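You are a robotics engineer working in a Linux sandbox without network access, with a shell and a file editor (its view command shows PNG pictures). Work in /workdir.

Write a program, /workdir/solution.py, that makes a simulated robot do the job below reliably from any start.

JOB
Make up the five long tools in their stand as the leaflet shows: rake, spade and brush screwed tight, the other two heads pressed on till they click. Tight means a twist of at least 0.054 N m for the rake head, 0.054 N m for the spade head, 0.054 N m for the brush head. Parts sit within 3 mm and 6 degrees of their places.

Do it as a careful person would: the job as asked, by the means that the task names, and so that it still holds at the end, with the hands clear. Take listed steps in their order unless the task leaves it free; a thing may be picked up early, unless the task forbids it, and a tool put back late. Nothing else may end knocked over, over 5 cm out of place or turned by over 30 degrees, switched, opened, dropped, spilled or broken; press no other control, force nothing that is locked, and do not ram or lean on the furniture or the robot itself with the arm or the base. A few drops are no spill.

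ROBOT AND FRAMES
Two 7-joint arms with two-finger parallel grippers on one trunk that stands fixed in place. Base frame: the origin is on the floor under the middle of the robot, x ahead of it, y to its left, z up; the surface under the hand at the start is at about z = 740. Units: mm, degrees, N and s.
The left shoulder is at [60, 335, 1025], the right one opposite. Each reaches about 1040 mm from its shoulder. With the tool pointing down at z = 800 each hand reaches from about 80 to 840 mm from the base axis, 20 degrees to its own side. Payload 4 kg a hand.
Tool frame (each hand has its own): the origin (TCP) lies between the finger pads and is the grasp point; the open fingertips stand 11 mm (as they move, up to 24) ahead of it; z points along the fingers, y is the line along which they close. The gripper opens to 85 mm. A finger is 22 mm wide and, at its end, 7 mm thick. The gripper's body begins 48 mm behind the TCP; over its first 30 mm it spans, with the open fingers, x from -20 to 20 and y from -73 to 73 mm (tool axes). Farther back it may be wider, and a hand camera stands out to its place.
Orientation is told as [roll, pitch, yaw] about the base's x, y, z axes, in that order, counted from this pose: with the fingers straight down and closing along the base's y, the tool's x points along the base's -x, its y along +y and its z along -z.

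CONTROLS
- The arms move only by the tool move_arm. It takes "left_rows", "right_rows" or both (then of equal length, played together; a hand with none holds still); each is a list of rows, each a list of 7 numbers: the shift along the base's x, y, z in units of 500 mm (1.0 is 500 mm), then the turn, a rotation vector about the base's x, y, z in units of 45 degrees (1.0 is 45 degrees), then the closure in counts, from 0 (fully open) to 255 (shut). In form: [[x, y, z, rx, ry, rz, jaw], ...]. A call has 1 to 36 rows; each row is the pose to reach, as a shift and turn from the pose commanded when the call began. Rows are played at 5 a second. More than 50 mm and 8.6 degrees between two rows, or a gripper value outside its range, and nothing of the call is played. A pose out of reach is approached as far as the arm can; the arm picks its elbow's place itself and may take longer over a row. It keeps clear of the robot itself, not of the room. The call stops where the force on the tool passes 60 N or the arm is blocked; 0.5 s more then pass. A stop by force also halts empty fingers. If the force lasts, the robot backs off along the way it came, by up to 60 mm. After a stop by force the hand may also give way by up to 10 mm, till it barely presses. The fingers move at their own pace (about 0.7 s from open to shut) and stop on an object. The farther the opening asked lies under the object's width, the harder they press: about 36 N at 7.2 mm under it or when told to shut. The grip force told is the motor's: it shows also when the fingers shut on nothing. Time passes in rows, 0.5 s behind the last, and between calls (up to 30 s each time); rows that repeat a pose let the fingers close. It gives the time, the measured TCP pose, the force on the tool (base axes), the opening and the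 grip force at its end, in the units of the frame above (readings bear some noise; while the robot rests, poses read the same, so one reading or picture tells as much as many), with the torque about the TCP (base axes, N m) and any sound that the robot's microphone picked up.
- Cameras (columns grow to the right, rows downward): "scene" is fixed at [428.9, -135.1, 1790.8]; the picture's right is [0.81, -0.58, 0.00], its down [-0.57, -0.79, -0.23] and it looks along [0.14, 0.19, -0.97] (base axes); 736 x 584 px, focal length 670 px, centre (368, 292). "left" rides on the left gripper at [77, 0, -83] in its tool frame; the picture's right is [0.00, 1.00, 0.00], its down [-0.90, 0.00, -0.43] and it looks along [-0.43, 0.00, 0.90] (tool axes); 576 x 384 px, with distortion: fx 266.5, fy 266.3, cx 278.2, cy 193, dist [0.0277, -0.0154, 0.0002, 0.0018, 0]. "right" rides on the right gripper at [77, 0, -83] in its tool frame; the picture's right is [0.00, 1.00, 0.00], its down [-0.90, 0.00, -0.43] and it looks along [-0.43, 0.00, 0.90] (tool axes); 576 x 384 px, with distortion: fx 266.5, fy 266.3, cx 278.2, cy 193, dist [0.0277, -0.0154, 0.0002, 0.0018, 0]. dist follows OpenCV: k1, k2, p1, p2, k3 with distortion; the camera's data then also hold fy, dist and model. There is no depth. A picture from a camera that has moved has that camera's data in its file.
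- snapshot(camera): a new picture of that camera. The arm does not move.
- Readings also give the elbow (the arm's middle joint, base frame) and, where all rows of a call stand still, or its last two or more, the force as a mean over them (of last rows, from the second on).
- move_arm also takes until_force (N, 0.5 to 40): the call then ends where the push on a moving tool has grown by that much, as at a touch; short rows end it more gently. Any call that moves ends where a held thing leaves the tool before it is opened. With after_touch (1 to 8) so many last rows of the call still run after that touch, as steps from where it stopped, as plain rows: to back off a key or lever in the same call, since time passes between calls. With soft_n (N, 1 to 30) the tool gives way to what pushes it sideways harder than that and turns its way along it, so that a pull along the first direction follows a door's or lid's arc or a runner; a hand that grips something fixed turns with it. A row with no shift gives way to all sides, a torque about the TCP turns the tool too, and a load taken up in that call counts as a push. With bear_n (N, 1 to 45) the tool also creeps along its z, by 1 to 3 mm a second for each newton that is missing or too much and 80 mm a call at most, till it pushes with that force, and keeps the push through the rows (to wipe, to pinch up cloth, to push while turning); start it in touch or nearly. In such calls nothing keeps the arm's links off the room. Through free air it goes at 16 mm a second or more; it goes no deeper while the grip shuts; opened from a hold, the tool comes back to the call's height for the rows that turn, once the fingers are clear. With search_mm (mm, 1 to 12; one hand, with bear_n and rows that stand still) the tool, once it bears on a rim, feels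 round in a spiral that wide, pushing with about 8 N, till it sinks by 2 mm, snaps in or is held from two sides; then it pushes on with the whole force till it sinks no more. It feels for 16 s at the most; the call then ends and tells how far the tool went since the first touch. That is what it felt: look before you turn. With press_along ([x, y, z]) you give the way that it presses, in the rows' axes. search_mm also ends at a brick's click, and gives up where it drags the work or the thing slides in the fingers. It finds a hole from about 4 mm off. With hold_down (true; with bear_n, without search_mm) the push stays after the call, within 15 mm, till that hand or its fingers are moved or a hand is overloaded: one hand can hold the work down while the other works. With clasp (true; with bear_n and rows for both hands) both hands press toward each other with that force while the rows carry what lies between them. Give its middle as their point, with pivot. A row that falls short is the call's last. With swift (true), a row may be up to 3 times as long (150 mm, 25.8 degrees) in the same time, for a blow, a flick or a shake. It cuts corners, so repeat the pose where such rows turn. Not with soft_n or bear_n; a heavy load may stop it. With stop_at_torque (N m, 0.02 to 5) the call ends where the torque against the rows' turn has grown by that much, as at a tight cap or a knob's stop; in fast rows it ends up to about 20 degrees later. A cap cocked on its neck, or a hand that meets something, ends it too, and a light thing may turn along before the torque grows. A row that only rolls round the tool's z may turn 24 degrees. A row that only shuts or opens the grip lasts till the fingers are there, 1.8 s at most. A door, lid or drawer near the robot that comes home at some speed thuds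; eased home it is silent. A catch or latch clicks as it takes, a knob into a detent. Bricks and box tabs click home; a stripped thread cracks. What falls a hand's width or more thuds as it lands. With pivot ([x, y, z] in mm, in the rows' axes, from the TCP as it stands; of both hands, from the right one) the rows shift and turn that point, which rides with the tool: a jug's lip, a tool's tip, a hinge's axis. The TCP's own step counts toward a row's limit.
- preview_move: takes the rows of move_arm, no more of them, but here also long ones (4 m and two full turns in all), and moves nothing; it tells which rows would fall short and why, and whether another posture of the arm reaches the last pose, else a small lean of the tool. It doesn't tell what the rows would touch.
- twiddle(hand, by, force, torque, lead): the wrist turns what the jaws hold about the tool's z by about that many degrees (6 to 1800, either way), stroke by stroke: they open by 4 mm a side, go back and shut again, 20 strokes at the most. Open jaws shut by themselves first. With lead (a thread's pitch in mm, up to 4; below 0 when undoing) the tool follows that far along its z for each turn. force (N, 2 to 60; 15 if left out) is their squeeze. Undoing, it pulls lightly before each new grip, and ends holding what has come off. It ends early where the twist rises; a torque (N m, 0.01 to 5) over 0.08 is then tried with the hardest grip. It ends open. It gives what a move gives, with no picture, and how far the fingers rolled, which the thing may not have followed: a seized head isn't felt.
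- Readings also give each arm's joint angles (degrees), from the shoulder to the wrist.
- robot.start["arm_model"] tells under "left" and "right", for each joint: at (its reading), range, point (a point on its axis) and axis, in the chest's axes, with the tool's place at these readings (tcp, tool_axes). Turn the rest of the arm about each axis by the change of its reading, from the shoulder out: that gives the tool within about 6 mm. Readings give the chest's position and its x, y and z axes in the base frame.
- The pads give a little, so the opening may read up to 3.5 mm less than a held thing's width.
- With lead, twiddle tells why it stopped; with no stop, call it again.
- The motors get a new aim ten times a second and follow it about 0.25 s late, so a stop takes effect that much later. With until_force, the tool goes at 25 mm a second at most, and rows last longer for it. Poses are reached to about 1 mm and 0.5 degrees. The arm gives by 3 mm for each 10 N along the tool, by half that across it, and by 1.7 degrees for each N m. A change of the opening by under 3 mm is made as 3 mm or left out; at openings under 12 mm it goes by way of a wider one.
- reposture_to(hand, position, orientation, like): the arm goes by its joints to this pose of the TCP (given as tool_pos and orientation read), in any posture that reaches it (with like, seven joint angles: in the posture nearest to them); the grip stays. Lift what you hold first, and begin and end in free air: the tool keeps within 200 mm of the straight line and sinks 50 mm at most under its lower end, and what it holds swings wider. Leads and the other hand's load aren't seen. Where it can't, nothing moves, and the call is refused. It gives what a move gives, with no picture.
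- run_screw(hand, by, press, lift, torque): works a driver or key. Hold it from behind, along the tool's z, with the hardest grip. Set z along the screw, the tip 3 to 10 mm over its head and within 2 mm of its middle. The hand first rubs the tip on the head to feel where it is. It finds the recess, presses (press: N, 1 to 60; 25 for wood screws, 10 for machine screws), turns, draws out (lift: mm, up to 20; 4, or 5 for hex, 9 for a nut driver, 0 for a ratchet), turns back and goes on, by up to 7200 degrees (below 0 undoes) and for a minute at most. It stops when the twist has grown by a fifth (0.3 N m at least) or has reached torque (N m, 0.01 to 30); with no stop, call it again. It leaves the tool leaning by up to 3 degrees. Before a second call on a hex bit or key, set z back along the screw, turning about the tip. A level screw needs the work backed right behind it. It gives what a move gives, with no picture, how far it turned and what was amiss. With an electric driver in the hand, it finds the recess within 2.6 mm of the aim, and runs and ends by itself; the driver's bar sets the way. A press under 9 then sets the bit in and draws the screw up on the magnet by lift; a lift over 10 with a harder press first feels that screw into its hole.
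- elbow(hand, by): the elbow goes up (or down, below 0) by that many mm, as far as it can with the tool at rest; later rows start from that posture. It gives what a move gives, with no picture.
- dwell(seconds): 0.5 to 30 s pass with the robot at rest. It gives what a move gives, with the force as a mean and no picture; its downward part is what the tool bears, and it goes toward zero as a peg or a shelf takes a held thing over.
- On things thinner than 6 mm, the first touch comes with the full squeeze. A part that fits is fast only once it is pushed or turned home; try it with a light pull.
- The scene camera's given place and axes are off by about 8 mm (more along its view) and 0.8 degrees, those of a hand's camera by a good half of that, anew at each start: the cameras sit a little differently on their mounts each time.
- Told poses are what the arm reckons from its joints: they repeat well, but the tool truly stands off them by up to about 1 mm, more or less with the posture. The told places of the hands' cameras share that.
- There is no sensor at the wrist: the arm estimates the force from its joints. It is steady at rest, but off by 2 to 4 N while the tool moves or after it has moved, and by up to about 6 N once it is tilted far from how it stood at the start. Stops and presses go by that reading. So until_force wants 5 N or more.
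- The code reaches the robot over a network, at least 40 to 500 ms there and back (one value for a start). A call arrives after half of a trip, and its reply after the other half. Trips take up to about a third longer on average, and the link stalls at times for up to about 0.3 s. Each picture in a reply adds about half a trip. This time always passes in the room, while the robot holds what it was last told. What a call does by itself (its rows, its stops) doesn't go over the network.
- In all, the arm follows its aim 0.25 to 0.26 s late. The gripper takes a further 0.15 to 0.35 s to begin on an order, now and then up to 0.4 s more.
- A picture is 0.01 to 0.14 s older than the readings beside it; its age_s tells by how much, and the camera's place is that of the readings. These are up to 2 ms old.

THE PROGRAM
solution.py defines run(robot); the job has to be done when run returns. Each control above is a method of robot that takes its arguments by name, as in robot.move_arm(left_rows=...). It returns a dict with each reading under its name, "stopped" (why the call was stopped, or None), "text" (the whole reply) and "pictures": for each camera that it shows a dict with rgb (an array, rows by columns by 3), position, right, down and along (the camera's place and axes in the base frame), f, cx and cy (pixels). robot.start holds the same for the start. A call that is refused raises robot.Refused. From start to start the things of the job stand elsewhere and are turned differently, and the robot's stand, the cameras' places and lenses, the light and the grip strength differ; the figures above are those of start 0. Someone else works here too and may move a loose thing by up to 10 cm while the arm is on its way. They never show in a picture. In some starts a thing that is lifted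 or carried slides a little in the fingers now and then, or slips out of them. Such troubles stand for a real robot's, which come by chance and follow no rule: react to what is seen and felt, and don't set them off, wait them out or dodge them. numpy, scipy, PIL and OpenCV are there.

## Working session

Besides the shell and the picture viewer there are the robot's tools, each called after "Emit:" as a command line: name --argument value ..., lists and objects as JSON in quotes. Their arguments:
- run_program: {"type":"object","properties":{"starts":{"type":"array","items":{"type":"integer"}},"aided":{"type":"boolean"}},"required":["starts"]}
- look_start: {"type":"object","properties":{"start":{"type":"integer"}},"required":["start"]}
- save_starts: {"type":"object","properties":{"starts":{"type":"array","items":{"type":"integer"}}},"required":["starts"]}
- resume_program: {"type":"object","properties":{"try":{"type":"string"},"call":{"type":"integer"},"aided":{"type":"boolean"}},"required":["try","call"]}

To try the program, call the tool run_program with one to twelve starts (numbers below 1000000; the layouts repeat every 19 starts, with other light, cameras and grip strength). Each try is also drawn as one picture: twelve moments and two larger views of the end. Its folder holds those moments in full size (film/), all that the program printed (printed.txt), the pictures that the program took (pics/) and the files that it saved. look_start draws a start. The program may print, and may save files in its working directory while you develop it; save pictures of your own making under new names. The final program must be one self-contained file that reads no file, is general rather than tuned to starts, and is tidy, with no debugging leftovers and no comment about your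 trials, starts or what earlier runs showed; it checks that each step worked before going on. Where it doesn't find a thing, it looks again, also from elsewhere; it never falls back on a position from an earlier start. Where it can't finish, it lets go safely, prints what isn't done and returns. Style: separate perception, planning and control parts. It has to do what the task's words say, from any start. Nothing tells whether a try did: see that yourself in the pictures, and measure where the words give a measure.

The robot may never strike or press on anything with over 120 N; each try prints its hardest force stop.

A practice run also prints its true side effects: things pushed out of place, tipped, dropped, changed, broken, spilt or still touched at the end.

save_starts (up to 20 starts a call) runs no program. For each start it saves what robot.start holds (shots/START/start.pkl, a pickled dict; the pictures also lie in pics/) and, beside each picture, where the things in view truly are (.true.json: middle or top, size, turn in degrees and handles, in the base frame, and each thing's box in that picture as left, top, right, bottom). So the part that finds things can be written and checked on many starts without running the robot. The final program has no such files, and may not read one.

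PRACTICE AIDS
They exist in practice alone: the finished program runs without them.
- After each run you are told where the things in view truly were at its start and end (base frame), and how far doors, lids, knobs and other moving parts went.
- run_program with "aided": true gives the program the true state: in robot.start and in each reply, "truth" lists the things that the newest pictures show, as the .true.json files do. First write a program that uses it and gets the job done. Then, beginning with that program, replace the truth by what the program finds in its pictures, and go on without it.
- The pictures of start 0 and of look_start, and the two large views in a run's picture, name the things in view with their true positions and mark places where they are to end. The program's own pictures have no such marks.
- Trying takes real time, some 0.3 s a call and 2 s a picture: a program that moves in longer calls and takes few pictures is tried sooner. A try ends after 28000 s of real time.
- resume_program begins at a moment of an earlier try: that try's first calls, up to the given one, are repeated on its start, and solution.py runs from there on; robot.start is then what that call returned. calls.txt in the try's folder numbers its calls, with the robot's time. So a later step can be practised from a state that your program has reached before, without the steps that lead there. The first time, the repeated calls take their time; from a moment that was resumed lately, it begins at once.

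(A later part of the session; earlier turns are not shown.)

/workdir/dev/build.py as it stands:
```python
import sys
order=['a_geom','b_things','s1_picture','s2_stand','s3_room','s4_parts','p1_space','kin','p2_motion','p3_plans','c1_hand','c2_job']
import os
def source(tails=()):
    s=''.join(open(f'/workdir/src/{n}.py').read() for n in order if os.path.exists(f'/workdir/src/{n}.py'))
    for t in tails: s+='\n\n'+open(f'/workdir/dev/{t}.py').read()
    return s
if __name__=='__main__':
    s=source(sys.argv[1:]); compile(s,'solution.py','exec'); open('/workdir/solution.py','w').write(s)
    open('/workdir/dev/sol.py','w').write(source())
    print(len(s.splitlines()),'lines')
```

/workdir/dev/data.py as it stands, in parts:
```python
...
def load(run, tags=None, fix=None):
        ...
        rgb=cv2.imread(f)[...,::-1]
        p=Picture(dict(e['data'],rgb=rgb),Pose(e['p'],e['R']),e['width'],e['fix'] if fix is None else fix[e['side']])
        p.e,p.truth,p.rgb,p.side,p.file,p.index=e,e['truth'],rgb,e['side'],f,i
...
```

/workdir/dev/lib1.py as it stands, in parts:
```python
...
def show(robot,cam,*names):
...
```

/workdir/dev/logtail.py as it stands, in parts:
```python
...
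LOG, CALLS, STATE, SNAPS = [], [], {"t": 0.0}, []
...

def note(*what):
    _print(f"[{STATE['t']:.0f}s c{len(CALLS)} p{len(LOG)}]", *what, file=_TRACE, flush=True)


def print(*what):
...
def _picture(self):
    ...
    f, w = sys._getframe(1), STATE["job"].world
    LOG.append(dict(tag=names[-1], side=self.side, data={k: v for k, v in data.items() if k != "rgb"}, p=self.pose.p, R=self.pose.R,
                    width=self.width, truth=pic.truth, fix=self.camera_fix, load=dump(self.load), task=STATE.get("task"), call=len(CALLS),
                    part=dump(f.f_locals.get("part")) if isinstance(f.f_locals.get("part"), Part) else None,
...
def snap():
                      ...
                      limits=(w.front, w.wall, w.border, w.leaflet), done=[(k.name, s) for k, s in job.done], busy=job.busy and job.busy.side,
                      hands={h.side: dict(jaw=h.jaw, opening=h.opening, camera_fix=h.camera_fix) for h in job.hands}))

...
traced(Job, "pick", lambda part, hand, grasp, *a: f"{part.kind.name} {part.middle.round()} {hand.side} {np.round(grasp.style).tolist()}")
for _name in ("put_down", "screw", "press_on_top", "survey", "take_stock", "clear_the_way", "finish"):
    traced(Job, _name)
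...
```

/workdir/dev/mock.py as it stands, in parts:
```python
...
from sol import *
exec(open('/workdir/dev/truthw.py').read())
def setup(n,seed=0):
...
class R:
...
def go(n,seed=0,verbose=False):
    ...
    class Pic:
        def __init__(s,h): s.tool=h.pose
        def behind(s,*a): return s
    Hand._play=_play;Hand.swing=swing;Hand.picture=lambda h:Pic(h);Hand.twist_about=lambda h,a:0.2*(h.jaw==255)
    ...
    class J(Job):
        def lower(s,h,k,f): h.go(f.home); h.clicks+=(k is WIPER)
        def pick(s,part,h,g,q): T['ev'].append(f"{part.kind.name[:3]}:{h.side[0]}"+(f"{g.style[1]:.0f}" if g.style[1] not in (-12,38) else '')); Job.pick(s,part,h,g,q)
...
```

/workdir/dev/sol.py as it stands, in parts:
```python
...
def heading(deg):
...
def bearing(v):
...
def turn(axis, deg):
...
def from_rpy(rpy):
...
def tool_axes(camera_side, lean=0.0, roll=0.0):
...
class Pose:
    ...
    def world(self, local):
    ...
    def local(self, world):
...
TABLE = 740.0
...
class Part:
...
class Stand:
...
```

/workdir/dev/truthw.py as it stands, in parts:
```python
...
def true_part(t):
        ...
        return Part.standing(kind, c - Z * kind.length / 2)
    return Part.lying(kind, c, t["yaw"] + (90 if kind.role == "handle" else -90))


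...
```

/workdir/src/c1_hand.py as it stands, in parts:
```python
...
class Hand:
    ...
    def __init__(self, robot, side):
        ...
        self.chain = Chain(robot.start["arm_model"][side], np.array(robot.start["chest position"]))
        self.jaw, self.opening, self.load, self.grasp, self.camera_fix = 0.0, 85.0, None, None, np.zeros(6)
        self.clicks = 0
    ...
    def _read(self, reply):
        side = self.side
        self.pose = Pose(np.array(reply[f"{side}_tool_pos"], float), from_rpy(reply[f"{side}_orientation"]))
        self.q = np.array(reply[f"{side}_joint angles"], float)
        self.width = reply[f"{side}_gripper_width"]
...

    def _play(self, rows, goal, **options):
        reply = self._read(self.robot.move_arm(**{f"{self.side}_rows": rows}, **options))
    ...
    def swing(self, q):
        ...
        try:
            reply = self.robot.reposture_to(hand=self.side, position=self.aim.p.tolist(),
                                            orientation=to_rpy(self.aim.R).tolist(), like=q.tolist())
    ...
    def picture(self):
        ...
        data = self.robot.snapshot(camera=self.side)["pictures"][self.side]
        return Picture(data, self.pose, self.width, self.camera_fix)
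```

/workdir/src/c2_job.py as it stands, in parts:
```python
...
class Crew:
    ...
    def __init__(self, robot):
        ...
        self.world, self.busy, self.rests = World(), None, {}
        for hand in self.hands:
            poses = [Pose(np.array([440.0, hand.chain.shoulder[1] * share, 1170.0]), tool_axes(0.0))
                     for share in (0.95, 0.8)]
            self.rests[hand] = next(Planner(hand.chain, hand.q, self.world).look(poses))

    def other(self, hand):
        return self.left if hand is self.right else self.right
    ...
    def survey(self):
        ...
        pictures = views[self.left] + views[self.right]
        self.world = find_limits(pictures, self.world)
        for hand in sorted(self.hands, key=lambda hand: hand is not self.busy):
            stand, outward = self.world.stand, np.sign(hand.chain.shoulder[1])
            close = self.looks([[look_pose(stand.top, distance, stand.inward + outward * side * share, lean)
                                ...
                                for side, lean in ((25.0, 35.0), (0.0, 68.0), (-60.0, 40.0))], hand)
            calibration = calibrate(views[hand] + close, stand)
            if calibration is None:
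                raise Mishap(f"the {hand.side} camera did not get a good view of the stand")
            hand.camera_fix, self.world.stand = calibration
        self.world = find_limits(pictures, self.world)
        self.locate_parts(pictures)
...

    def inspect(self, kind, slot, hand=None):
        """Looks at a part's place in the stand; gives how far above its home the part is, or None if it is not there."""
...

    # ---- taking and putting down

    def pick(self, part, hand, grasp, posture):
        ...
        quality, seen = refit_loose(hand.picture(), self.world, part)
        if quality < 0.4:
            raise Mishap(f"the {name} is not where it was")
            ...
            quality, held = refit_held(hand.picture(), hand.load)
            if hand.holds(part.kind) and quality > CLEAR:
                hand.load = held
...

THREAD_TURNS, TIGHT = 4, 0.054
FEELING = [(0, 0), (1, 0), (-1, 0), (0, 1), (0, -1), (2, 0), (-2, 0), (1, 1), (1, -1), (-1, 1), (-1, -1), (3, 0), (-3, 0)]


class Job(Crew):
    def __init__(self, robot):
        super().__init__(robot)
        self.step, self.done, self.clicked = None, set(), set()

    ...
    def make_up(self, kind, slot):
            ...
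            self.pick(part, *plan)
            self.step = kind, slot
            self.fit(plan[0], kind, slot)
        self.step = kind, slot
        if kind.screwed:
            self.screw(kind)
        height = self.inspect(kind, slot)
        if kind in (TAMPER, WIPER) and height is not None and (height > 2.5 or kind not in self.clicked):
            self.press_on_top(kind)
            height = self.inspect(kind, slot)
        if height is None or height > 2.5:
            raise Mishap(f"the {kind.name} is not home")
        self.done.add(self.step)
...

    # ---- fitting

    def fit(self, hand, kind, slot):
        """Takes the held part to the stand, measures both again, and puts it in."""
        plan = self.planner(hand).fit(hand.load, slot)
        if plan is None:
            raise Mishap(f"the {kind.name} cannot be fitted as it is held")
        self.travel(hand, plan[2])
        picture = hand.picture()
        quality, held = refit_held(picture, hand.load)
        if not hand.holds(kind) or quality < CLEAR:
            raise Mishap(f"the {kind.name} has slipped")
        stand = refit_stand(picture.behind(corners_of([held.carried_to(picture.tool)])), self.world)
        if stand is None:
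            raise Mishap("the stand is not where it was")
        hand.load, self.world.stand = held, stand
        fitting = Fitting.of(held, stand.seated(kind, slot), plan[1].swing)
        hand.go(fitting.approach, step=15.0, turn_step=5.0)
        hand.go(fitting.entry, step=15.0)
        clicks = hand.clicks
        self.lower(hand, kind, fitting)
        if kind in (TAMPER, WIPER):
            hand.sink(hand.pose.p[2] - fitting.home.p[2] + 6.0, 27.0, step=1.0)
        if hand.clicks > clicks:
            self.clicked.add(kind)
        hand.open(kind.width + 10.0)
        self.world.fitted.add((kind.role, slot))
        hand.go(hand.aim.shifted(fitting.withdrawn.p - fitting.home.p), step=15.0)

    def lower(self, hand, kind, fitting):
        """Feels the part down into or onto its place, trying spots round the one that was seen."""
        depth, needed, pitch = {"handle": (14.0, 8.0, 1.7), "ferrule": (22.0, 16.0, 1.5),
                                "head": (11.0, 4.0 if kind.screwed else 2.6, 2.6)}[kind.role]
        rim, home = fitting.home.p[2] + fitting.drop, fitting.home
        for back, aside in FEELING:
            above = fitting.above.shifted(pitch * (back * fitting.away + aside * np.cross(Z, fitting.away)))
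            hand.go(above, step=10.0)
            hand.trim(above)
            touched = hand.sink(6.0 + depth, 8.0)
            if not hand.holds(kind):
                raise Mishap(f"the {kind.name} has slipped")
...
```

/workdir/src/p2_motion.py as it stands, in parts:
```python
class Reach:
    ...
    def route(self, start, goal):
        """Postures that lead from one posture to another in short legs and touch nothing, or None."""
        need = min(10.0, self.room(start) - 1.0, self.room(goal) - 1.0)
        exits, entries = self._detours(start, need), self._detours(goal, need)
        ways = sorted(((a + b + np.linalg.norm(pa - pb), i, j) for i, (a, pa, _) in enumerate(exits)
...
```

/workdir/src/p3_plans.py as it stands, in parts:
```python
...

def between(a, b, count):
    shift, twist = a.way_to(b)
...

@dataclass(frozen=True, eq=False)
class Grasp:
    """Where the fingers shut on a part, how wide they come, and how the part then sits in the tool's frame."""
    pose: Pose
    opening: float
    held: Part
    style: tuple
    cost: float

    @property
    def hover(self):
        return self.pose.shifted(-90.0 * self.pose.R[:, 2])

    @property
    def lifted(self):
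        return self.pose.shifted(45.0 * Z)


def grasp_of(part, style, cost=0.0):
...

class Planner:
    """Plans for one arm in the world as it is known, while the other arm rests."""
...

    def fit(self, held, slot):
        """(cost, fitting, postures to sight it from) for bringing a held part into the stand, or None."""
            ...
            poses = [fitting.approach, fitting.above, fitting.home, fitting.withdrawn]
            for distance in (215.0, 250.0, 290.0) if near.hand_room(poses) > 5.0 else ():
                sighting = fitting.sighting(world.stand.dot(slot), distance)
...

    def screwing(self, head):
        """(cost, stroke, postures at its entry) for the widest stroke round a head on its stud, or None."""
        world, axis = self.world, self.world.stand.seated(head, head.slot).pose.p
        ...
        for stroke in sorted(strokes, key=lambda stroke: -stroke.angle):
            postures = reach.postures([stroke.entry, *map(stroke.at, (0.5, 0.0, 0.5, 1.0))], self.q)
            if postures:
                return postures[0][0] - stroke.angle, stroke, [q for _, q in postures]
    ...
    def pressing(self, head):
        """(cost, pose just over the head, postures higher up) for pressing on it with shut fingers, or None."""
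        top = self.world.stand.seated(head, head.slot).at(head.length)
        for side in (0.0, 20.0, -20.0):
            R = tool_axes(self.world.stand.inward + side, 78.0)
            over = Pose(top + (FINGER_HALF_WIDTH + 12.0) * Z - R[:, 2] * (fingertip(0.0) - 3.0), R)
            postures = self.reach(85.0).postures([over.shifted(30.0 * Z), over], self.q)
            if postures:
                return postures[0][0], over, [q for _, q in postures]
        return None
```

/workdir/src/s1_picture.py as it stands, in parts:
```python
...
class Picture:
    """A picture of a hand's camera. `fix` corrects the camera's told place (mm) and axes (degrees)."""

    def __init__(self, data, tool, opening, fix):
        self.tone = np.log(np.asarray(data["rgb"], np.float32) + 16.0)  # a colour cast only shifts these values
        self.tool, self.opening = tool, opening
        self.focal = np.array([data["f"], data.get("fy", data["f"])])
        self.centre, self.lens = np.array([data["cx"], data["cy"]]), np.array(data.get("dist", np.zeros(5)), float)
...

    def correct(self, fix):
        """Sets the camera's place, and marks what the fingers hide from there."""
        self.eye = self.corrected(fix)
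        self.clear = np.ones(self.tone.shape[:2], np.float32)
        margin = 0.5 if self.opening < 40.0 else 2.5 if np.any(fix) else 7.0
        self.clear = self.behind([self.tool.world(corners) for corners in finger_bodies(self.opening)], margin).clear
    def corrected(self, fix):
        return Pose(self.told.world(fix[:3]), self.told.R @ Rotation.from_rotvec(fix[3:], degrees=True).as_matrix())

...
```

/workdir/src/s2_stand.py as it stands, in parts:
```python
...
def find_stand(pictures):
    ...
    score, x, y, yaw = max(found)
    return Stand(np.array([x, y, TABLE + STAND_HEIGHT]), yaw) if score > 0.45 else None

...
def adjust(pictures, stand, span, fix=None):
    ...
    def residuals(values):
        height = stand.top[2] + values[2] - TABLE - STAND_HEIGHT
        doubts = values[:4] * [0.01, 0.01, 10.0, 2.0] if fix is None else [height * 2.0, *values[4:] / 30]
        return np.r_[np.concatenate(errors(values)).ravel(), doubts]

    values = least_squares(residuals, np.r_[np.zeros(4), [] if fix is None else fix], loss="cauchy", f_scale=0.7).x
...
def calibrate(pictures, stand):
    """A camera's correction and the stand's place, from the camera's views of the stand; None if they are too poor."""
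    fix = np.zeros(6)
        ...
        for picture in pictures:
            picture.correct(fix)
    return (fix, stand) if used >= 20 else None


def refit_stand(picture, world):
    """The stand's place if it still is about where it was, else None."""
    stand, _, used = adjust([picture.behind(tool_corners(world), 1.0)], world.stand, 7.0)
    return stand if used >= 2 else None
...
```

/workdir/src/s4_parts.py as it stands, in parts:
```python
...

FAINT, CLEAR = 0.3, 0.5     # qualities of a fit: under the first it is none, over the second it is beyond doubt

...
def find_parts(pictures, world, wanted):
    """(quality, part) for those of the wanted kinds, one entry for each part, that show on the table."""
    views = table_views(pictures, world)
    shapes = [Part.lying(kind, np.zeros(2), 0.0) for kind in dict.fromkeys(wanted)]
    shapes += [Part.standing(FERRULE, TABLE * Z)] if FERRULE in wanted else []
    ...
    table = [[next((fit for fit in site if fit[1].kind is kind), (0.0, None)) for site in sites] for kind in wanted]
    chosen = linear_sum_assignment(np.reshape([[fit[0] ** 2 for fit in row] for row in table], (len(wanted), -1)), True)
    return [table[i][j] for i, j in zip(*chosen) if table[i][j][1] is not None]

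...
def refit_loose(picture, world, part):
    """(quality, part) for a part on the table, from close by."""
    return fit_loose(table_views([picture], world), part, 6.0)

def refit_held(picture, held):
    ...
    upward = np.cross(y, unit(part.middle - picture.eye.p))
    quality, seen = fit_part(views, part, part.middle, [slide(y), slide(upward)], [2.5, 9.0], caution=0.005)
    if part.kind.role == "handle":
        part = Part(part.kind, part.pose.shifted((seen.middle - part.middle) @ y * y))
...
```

```bash
cd /workdir/src; python - <<'E'
def sub(f,*pairs):
    s=open(f).read()
    for a,b in zip(pairs[::2],pairs[1::2]):
        assert s.count(a)==1,(f,a,s.count(a)); s=s.replace(a,b)
    open(f,'w').write(s)
sub('s1_picture.py',
'''    """A picture of a hand's camera. `fix` corrects the camera's told place (mm) and axes (degrees)."""
''','''    """A picture of a hand's camera. The nine numbers of `fix` correct the camera's told place on the hand (mm),
    its told axes (degrees), and the told place of the hand itself (mm)."""
''',
'''        self.tool, self.opening = tool, opening
''','''        self.told_tool, self.opening = tool, opening
''',
'''        self.eye = self.corrected(fix)
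''','''        self.eye, self.tool = self.corrected(fix).shifted(fix[6:]), self.told_tool.shifted(fix[6:])
''',
'Rotation.from_rotvec(fix[3:], degrees=True)','Rotation.from_rotvec(fix[3:6], degrees=True)')
sub('s2_stand.py',
'''        doubts = values[:4] * [0.01, 0.01, 10.0, 2.0] if fix is None else [height * 2.0, *values[4:] / 30]
        return np.r_[np.concatenate(errors(values)).ravel(), doubts]
''','''        doubts = [*values[:2] / 100, 2.0 * values[3]] if fix is None else values[4:] / 30
        return np.r_[np.concatenate(errors(values)).ravel(), 0.35 * height, doubts]
''',
'''    """A camera's correction and the stand's place, from the camera's views of the stand; None if they are too poor."""''',
'''    """A camera's correction and the stand's place as its arm sees it; None if the views of the stand are too poor."""''',
'''            picture.correct(fix)
    return (fix''','''            picture.correct(np.r_[fix, 0.0, 0.0, 0.0])
    return (fix''',
'world.stand, 7.0)','world.stand, 9.0)')
sub('s4_parts.py',
'''    chosen = linear_sum_assignment(np.reshape([[fit[0] ** 2 for fit in row] for row in table], (len(wanted), -1)), True)
''','''    merits = np.reshape([[fit[0] ** 2 for fit in row] for row in table], (len(wanted), len(sites)))
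    chosen = linear_sum_assignment(merits, maximize=True)
''',
'''    views = table_views(pictures, world)
    shapes''','''    if not wanted or not pictures:
        return []
    views = table_views(pictures, world)
    shapes''',
'world), part, 6.0)','world), part, 7.0)')
sub('c1_hand.py',
'''self.camera_fix = 0.0, 85.0, None, None, np.zeros(6)''','''self.fix = 0.0, 85.0, None, None, np.zeros(9)''',
'''        self.pose = Pose(np.array(reply[f"{side}_tool_pos"], float), from_rpy(reply[f"{side}_orientation"]))
''','''        self.pose = Pose(reply[f"{side}_tool_pos"] + self.fix[6:], from_rpy(reply[f"{side}_orientation"]))
''',
'position=self.aim.p.tolist(),','position=(self.aim.p - self.fix[6:]).tolist(),',
'''Picture(data, self.pose, self.width, self.camera_fix)''','''Picture(data, self.pose.shifted(-self.fix[6:]), self.width, self.fix)''',
'''    def _play(self''','''    def correct(self, fix):
        """Takes on a correction of the camera and of the arm's told place; see Picture."""
        self.pose, self.aim, self.fix = *(pose.shifted(fix[6:] - self.fix[6:]) for pose in (self.pose, self.aim)), fix

    def _play(self''')
sub('c2_job.py',
'''        for hand in self.hands:
            self.park(hand)
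        views = self.locate_stand()
        pictures = views[self.left] + views[self.right]
''','''        for hand in self.hands:
            hand.correct(np.zeros(9))
            self.park(hand)
        views, seen = self.locate_stand(), {}
        pictures = views[self.left] + views[self.right]
''',
'''            calibration = calibrate(views[hand] + close, stand)
            if calibration is None:
                raise Mishap(f"the {hand.side} camera did not get a good view of the stand")
            hand.camera_fix, self.world.stand = calibration
''','''            seen[hand] = calibrate(views[hand] + close, stand)
            if seen[hand] is None:
                raise Mishap(f"the {hand.side} camera did not get a good view of the stand")
        self.world.stand = mean_stand([stand for _, stand in seen.values()])
        for hand, (fix, stand) in seen.items():
            hand.correct(np.r_[fix, self.world.stand.top - stand.top])
            for picture in views[hand]:
                picture.correct(hand.fix)
''',
'''        self.world = find_limits(pictures, self.world)
        self.locate_parts(pictures)
''','''        self.world = find_limits(pictures, self.world)
        self.locate_parts(pictures)
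''',
'if hand.holds(part.kind) and quality > CLEAR:','if hand.holds(part.kind) and quality > FAIR:',
'if quality < 0.4:','if quality < FAIR:',
'''        height = self.inspect(kind, slot)
        if kind in (TAMPER, WIPER) and height is not None and (height > 2.5 or kind not in self.clicked):
            self.press_on_top(kind)
            height = self.inspect(kind, slot)
        if height is None or height > 2.5:
''','''        elif kind.role == "head":
            self.press(kind)
        height = self.inspect(kind, slot)
        if height is None or height > 2.0:
''',
'self.step, self.done, self.clicked = None, set(), set()','self.step, self.done, self.turned = None, set(), 0.0',
'''            self.step = kind, slot
            self.fit(plan[0], kind, slot)
''','''            self.step, self.turned = (kind, slot), 0.0
            self.fit(plan[0], kind, slot)
''')
sub('s4_parts.py','''FAINT, CLEAR = 0.3, 0.5     # qualities of a fit: under the first it is none, over the second it is beyond doubt''',
'''FAINT, FAIR, CLEAR = 0.3, 0.4, 0.5  # qualities of a fit: under the first it is none, over the last it is beyond doubt''',
'''    quality, seen = fit_part(views, part, part.middle, [slide(y), slide(upward)], [2.5, 9.0], caution=0.005)
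''','''    quality, seen = fit_part(views, part, part.middle, [slide(y), slide(upward)], [3.0, 9.0], caution=0.005)
''')
s=open('s2_stand.py').read()
s=s.replace('''def refit_stand(''','''def mean_stand(stands):
    x, y, _ = np.mean([stand.top for stand in stands], axis=0)
    return Stand(np.array([x, y, TABLE + STAND_HEIGHT]), bearing(sum(heading(stand.yaw) for stand in stands)))


def refit_stand(''')
s=s.replace('''    return Stand(np.array([x, y, TABLE + STAND_HEIGHT]), yaw) if score > 0.45 else None''','''    return Stand(np.array([x, y, TABLE + STAND_HEIGHT]), yaw) if score > 0.45 else None''')
open('s2_stand.py','w').write(s)
s=open('c2_job.py').read()
a=s.index('    # ---- fitting'); b=s.index('def note(')
s=s[:a]+'''    # ---- fitting

    def fit(self, hand, kind, slot):
        """Takes the held part to the stand and puts it in; if it does not go in, measures anew."""
        for distances in ((215.0, 250.0, 290.0), (250.0, 215.0, 290.0), (200.0, 230.0, 270.0)):
            fitting = self.sight(hand, kind, slot, distances)
            if fitting is not None and self.lower(hand, kind, fitting):
                hand.open(kind.width + 10.0)
                self.world.fitted.add((kind.role, slot))
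                hand.go(hand.aim.shifted(fitting.withdrawn.p - fitting.home.p), step=15.0)
                return
        raise Mishap(f"the {kind.name} did not go in")

    def sight(self, hand, kind, slot, distances):
        """Measures the held part and the stand in one picture; gives the way in, or None if the stand does not show."""
        plan = self.planner(hand).fit(hand.load, slot, distances)
        if plan is None:
            raise Mishap(f"the {kind.name} cannot be fitted as it is held")
        self.travel(hand, plan[2])
        picture = hand.picture()
        quality, held = refit_held(picture, hand.load)
        if not hand.holds(kind) or quality < FAIR:
            raise Mishap(f"the {kind.name} has slipped")
        stand = refit_stand(picture.behind(corners_of([held.carried_to(picture.tool)])), self.world)
        if stand is None:
            return None
        hand.load, self.world.stand = held, stand
        return Fitting.of(held, stand.seated(kind, slot), plan[1].swing)

    def lower(self, hand, kind, fitting):
        """Feels the part down into or onto its place, at spots round the one that was seen; tells whether it went."""
        depth, force, needed, pitch = {"handle": (14.0, 8.0, 8.0, 1.7), "ferrule": (22.0, 8.0, 16.0, 1.5),
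                                       "head": (22.0, 13.0, 3.5, 2.4)}[kind.role]
        rim, home = fitting.home.p[2] + fitting.drop, fitting.home.p[2]
        hand.go(fitting.approach, step=15.0, turn_step=5.0)
        hand.go(fitting.entry, step=15.0)
        for back, aside in FEELING:
            above = fitting.above.shifted(pitch * (back * fitting.away + aside * np.cross(Z, fitting.away)))
            hand.go(above, step=10.0)
            hand.trim(above)
            hand.sink(6.0 + depth, force)
            if not hand.holds(kind):
                raise Mishap(f"the {kind.name} has slipped")
            if home - 2.0 < hand.pose.p[2] < rim - needed:
                if kind.role != "head":
                    hand.sink(hand.pose.p[2] - home + 2.0, 10.0, step=5.0)
                return True
            hand.go(hand.aim.shifted((above.p[2] - hand.aim.p[2]) * Z), step=10.0)
        hand.go(fitting.entry)
        hand.go(fitting.approach)
        return False

    def come_to(self, head, plan_with):
        """Brings a hand before a head on its stud and has a look. Gives the hand, its plan and the head's home."""
        plan = self.best(plan_with)
        if plan is None:
            raise Mishap(f"no hand can get at the {head.name} on its handle")
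        hand, move, postures = plan
        self.travel(hand, postures)
        hand.open(85.0)
        if self.measure(hand.picture(), head, head.slot) is None and self.inspect(head, head.slot, hand) is None:
            raise Mishap(f"the {head.name} is not on its stud")
        self.travel(hand, postures)
        return hand, replace(move, axis=self.world.stand.seated(head, head.slot).pose.p)

    def press(self, head):
        """Presses a head on with the side of the shut fingers, till it clicks."""
        hand, press = self.come_to(head, lambda planner: planner.pressing(head))
        hand.shut()
        hand.go(press.entry, step=15.0, turn_step=5.0)
        hand.go(press.over, step=15.0)
        clicks = hand.clicks
        for force in (28.0, 38.0):
            if hand.clicks == clicks:
                hand.sink(15.0 + 1.3 * force, force, step=3.0)
                hand.go(press.over, step=10.0)
        hand.go(press.entry, step=15.0)

    def screw(self, head):
        """Turns a head stroke by stroke till it resists with the twist that is asked for."""
        hand, stroke = self.come_to(head, lambda planner: planner.screwing(head))
        hand.open(SCREW_OPENING)
        hand.go(stroke.entry, step=15.0, turn_step=5.0)
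        hand.go(stroke.at(0.5), step=12.0)
        hand.follow((SCREW_OPENING, stroke.through(0.5, 0.0)))
        forth, back = (0.0, stroke.through(0.0, 1.0)), (SCREW_OPENING, stroke.through(1.0, 0.0))
        firm, limit = 0, max(self.turned, THREAD) + 720.0
        while True:
            self.turned += stroke.angle
            if self.turned <= THREAD and self.turned % 360 > stroke.angle:
                hand.follow(forth, back)
                continue
            hand.follow(forth)
            gripped, twist = hand.holds(head), hand.twist_about(stroke.axis)
            hand.open(SCREW_OPENING)
            twist -= hand.twist_about(stroke.axis)
            note("twist", head.name, self.turned, round(twist, 3), gripped)
            firm = firm + 1 if twist > TIGHT and self.turned > THREAD else 0
            if firm == 2 or not gripped or self.turned > limit:
                break
            hand.follow(back)
        hand.follow((SCREW_OPENING, stroke.through(1.0, 0.5)))
        hand.go(stroke.entry, step=15.0)
        if firm < 2:
            raise Mishap(f"the {head.name} did not get tight")


'''+s[b:]
s=s.replace('''THREAD_TURNS, TIGHT = 4, 0.054
FEELING = [(0, 0), (1, 0), (-1, 0), (0, 1), (0, -1), (2, 0), (-2, 0), (1, 1), (1, -1), (-1, 1), (-1, -1), (3, 0), (-3, 0)]
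''','''THREAD, TIGHT = 4 * 360.0, 0.054     # how far a head turns before it seats, and the twist asked for (N m)
FEELING = [(0, 0), (-1, 0), (1, 0), (0, 1), (0, -1), (-2, 0), (2, 0)]
''')
a=s.index('    def inspect('); b=s.index('    # ---- taking and putting down')
s=s[:a]+'''    def measure(self, picture, kind, slot):
        """How far above its home in the stand a part is, or None if the picture does not show it there."""
        stand = refit_stand(picture, self.world)
        if stand is None:
            return None
        self.world.stand = stand
        quality, height = refit_seated(picture, self.world, kind, slot)
        return height if quality > FAINT and -3.0 < height < 8.0 else None

    def inspect(self, kind, slot, hand=None):
        """Looks at a part's place in the stand, from a second side if need be; gives what `measure` gives."""
        for side in (0.0, 25.0):
            poses = [inspection(self.world.stand, slot, distance, side * way, lean)
                     for distance in (235.0, 270.0) for way in (1, -1) for lean in (62.0, 54.0, 70.0)]
            height = self.measure(self.look(poses, hand), kind, slot)
            if height is not None:
                self.world.fitted.add((kind.role, slot))
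                return height
        self.world.fitted.discard((kind.role, slot))
        return None

'''+s[b:]
open('c2_job.py','w').write(s)
sub('p3_plans.py',
'''def between(a, b, count):''','''def inspection(stand, slot, distance=235.0, side=0.0, lean=62.0):
    """From here the camera sees one whole tool and the marks on the stand."""
    return look_pose(stand.hole(slot) + 55.0 * Z, distance, stand.inward + side, lean)


def between(a, b, count):''',
'''class Planner:''','''@dataclass(frozen=True, eq=False)
class Press:
    """The level hand with shut fingers over the top of a head."""
    axis: np.ndarray
    length: float
    side: float

    @property
    def over(self):
        R = tool_axes(self.side, 78.0)
        return Pose(self.axis + (self.length + FINGER_HALF_WIDTH + 14.0) * Z - R[:, 2] * (fingertip(0.0) - 3.0), R)

    @property
    def entry(self):
        return self.over.shifted(-55.0 * heading(self.side))


class Planner:''',
'def fit(self, held, slot):','def fit(self, held, slot, distances=(215.0, 250.0, 290.0)):',
'for distance in (215.0, 250.0, 290.0) if near','for distance in distances if near',
'''    def screwing(self, head):
        """(cost, stroke, postures at its entry) for the widest stroke round a head on its stud, or None."""''',
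'''    def lead_in(self, slot, side, poses):
        """(cost, posture) for looking at a tool, such that the arm can go on from there through some poses."""
        reach = self.reach(85.0)
        for distance in (235.0, 270.0):
            view = inspection(self.world.stand, slot, distance, side - self.world.stand.inward)
            postures = reach.postures([view, *poses], self.q) if reach.hand_room([view]) > 15.0 else []
            if postures:
                return postures
        return []

    def screwing(self, head):
        """(cost, stroke, postures to look from) for the widest stroke round a head on its stud, or None."""''',
'''            postures = reach.postures([stroke.entry, *map(stroke.at, (0.5, 0.0, 0.5, 1.0))], self.q)
''','''            poses = [stroke.entry, *map(stroke.at, (0.5, 0.0, 0.5, 1.0))]
            postures = self.lead_in(head.slot, stroke.last + stroke.angle / 2, poses)
''',
'''        """(cost, pose just over the head, postures higher up) for pressing on it with shut fingers, or None."""
        top = self.world.stand.seated(head, head.slot).at(head.length)
        for side in (0.0, 20.0, -20.0):
            R = tool_axes(self.world.stand.inward + side, 78.0)
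            over = Pose(top + (FINGER_HALF_WIDTH + 12.0) * Z - R[:, 2] * (fingertip(0.0) - 3.0), R)
            postures = self.reach(85.0).postures([over.shifted(30.0 * Z), over], self.q)
            if postures:
                return postures[0][0], over, [q for _, q in postures]
''','''        """(cost, press, postures to look from) for pressing a head on, or None."""
        axis = self.world.stand.seated(head, head.slot).pose.p
        for side in self.world.stand.inward + np.array([0.0, 20.0, -20.0]):
            press = Press(axis, head.length, side)
            postures = self.lead_in(head.slot, side, [press.entry, press.over])
            if postures:
                return postures[0][0], press, [q for _, q in postures]
''')
sub('p2_motion.py','''        need = min(10.0, self.room(start) - 1.0, self.room(goal) - 1.0)
''','''        if np.abs(goal - start).max() < 1.5:
            return []
        need = min(10.0, self.room(start) - 1.0, self.room(goal) - 1.0)
''')
sub('../dev/logtail.py','fix=self.camera_fix','fix=self.fix','camera_fix=h.camera_fix','fix=h.fix','"press_on_top"','"press"','p=self.pose.p,','p=self.pose.p - self.fix[6:],')
sub('../dev/mock.py','def lower(s,h,k,f): h.go(f.home); h.clicks+=(k is WIPER)','def lower(s,h,k,f): h.go(f.home); return True',
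'def __init__(s,h): s.tool=h.pose','def __init__(s,h): s.tool=h.pose\n        def correct(s,f): pass')
sub('../dev/data.py',"e['fix'] if fix is None else fix[e['side']])","np.r_[e['fix'] if fix is None else fix[e['side']],0,0,0][:9])")
E
cd ../dev; python build.py; (timeout 560 python mock.py 0 0 1 2 3 4 5 6 7 8 > m0.txt 2>&1 &  timeout 560 python mock.py 0 9 10 11 12 13 14 15 16 17 18 > m1.txt 2>&1; wait); cat m0.txt m1.txt | sed -e 's/\(red\|yel\|gre\|blu\|whi\|fer\):[lr] //g' | cut -c1-230 | head -40
```

```text
1946 lines
0 15 sim 1115 cpu 15 rak:r25 DOWN fer:r54 rak:r scr:r60 spa:r scr:r55 bru:r scr:r55 tam:r wip:r OK
1 15 sim 1076 cpu 14 rak:l scr:l80 spa:l scr:l55 bru:l scr:l55 tam:r wip:r OK
2 15 sim 1144 cpu 15 bru:r DOWN rak:l scr:l80 spa:r scr:r50 bru:r scr:r55 tam:r wip:r OK
3 15 sim 1138 cpu 16 yel:r-5 fer:r46 fer:r46 rak:r scr:r40 spa:r scr:r50 bru:r scr:r55 tam:r wip:r OK
4 15 sim 1413 cpu 24 wip:l DOWN fer:r46 rak:r scr:r55 spa:r scr:r55 bru:r scr:r55 wip:l !no hand can get at the tamper. !no hand can get at the tamper. !no hand can get at the tamper. !no hand can get at the tamper. !no hand can g
5 15 sim 1155 cpu 12 rak:r DOWN gre:l-5 rak:r scr:l80 spa:r-5 scr:r55 bru:r scr:r55 tam:r wip:r OK
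6 15 sim 1152 cpu 14 wip:r12 DOWN rak:r scr:l80 spa:l-5 scr:l55 bru:l scr:l55 tam:l wip:r OK
7 15 sim 1106 cpu 14 rak:r scr:r65 spa:r scr:r55 bru:r scr:r55 tam:r wip:r OK
8 15 sim 1230 cpu 18 DOWN blu:r-5 yel:l12 DOWN fer:l46 rak:r scr:r35 spa:r scr:r45 bru:r scr:r55 tam:r wip:r OK
9 15 sim 1394 cpu 22 fer:l33 rak:r scr:r70 spa:r scr:r55 bru:r scr:r55 wip:r-5 !no hand can get at the tamper. !no hand can get at the tamper. !no hand can get at the tamper. !no hand can get at the tamper. !no hand can get at the
10 15 sim 1265 cpu 18 fer:l25 DOWN fer:l25 DOWN spa:r25 DOWN rak:r-5 scr:l80 !the right arm found no way. scr:l80 spa:r scr:r45 bru:r scr:r55 tam:r wip:r OK
11 15 sim 1335 cpu 27 DOWN tam:r12 DOWN wip:l25 DOWN red:r-19 !the right arm found no way. yel:l12 DOWN yel:r-5 rak:r scr:l80 spa:r-5 scr:r40 bru:r scr:r50 tam:r wip:l-5 OK
12 15 sim 1417 cpu 22 fer:l33 rak:l scr:l80 spa:r scr:r55 bru:r scr:r55 tam:r !no hand can get at the wiper. !no hand can get at the wiper. !no hand can get at the wiper. !no hand can get at the wiper. !no hand can get at the wipe
13 15 sim 1127 cpu 11 rak:l DOWN rak:l scr:l65 spa:l scr:l55 bru:r scr:r55 tam:r wip:r OK
14 15 sim 1123 cpu 14 yel:r-5 rak:r scr:r55 spa:r scr:r55 bru:r scr:r55 tam:r wip:r OK
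15 15 sim 1106 cpu 15 rak:r12 DOWN fer:r46 rak:r scr:l80 spa:l scr:l55 bru:r scr:r55 tam:r wip:r OK
16 15 sim 1100 cpu 15 fer:r46 rak:r scr:r60 spa:r scr:r55 bru:r scr:r55 tam:r wip:r OK
17 15 sim 1088 cpu 12 rak:r scr:r60 spa:r scr:r55 bru:r scr:r55 tam:r wip:r OK
18 15 sim 1109 cpu 14 fer:l46 rak:r scr:r50 spa:r scr:r55 bru:r scr:r55 tam:r-19 wip:r OK
```

```bash
cd /workdir/dev; python - <<'E'
s=open('truthw.py').read()
s=s.replace('''    return Part.lying(kind, c, t["yaw"] + (90 if kind.role == "handle" else -90))
''','''    direction = t["yaw"] + (90 if kind.role == "handle" else -90)
    if abs(t["tilt"] - 90 + kind.rest[1]) > 3 or c[2] > 755:
        R = turn(Z, direction) @ turn(Y, t["tilt"])
        return Part(kind, Pose(c - R[:, 2] * kind.length / 2, R))
    return Part.lying(kind, c, direction)
''')
open('truthw.py','w').write(s)
E
cat > drops.py <<'E'
def _drop(self, kind, slot, rng):
    parts = [p for p in self.world.loose if p.kind is kind and any(p is q for q in self.fresh)]
    for part in parts:
        plan = self.best(lambda planner: planner.pick_and_fit(part, slot))
        if plan: break
    else:
        return
    hand = plan[0]
    self.pick(part, *plan)
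    _, fitting, postures = self.planner(hand).fit(hand.load, slot)
    u = rng.uniform(0.1, 1.0)
    if u < 0.5:
        other = self.other(hand)
        legs = Reach(hand.chain, obstacles(self.world) + arm_blocks(other.chain, other.q), hand.opening, hand.load).route(hand.q, postures[0])
        at = rng.uniform(0.1, 1) * len(legs)
        for leg in legs[:int(at)]: hand.swing(leg)
        hand.swing(hand.q + (at % 1) * (legs[int(at)] - hand.q))
    else:
        self.travel(hand, postures)
        if u > 0.7: hand.go(between(hand.aim, fitting.approach, 11)[min(10, int((u - 0.7) * 100))], step=15.0, turn_step=5.0)
        if u > 0.8: hand.go(between(fitting.approach, fitting.entry, 11)[min(10, int((u - 0.8) * 75))], step=15.0)
    held = hand.load.carried_to(hand.pose)
    hand.open(kind.width + 4.0)
    hand.robot.dwell(seconds=2.0)
    hand.open(50.0)
    hand.go(hand.aim.shifted(-60.0 * hand.aim.R[:, 2] + 30 * Z), step=15.0)
    self.look([look_pose(held.middle * [1, 1, 0] + [20, 0, TABLE], h, 0.0, lean) for h in (400.0, 350.0) for lean in (25.0, 35.0, 45.0)], hand)
    known = [p.middle for p in self.world.loose + self.world.in_stand()]
    new = [t for t in STATE["reply"]["truth"] if kind_named(t["name"]) and np.linalg.norm(np.array(known) - t["centre"], axis=1).min() > 9]
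    note("DROP", kind.name, f"u {u:.2f} from", (self.world.stand.pose.local(held.middle) + [0, 0, 42]).round(), "->",
         [(t["name"][:7], (self.world.stand.pose.local(t["centre"]) + [0, 0, 42]).round().tolist(), t["tilt"]) for t in new])
    self.world.loose += [true_part(t) for t in new]


def _run(self):
    self.survey()
    rng = np.random.default_rng(int(abs(self.world.stand.top[0] * 1000)))
    self.fresh = list(self.world.loose)
    slots = rng.permutation(5)
    for slot in slots[:3]:
        with suppress(Mishap): self.make_up(HANDLES[slot], slot)
    steps = [(HANDLES[s], s) for s in slots[3:]] + [(k, rng.choice(slots[:3])) for k in [FERRULE] * 3 + HEADS]
    for i in [*(2 + rng.permutation(8))[:6], 0, 1]:
        try: _drop(self, *steps[i], rng)
        except Mishap as m:
            note("mishap", m)
            with suppress(Mishap): self.let_go()
        except Exception: note(traceback.format_exc())
    for n in range(2): self.look_round(n)


Job.run = _run
E
python build.py truthw logtail drops
cat > d2.py <<'E'
import mock, sol, sys, traceback
from sol import *
def move(self,parts):
    r=m0(self,parts)
    if not r and parts and not getattr(self,'told',0):
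        self.told=1
        for p in parts:
            print('  cannot move',p.kind.name,p.middle.round(),round(bearing(p.axis)),'stand',self.world.stand.top,self.world.stand.yaw,'local',self.world.stand.pose.local(p.middle).round(),'fits_later',self.fits_later(p),len(self.world.fitted),self.world.leaflet,self.world.border)
    return r
m0=Job.move_one_of; Job.move_one_of=move
for n in sys.argv[2:]: mock.go(int(n),int(sys.argv[1]))
E
nohup python d2.py 0 4 9 12 > m2.txt 2>&1 &
```

```text
2177 lines
```

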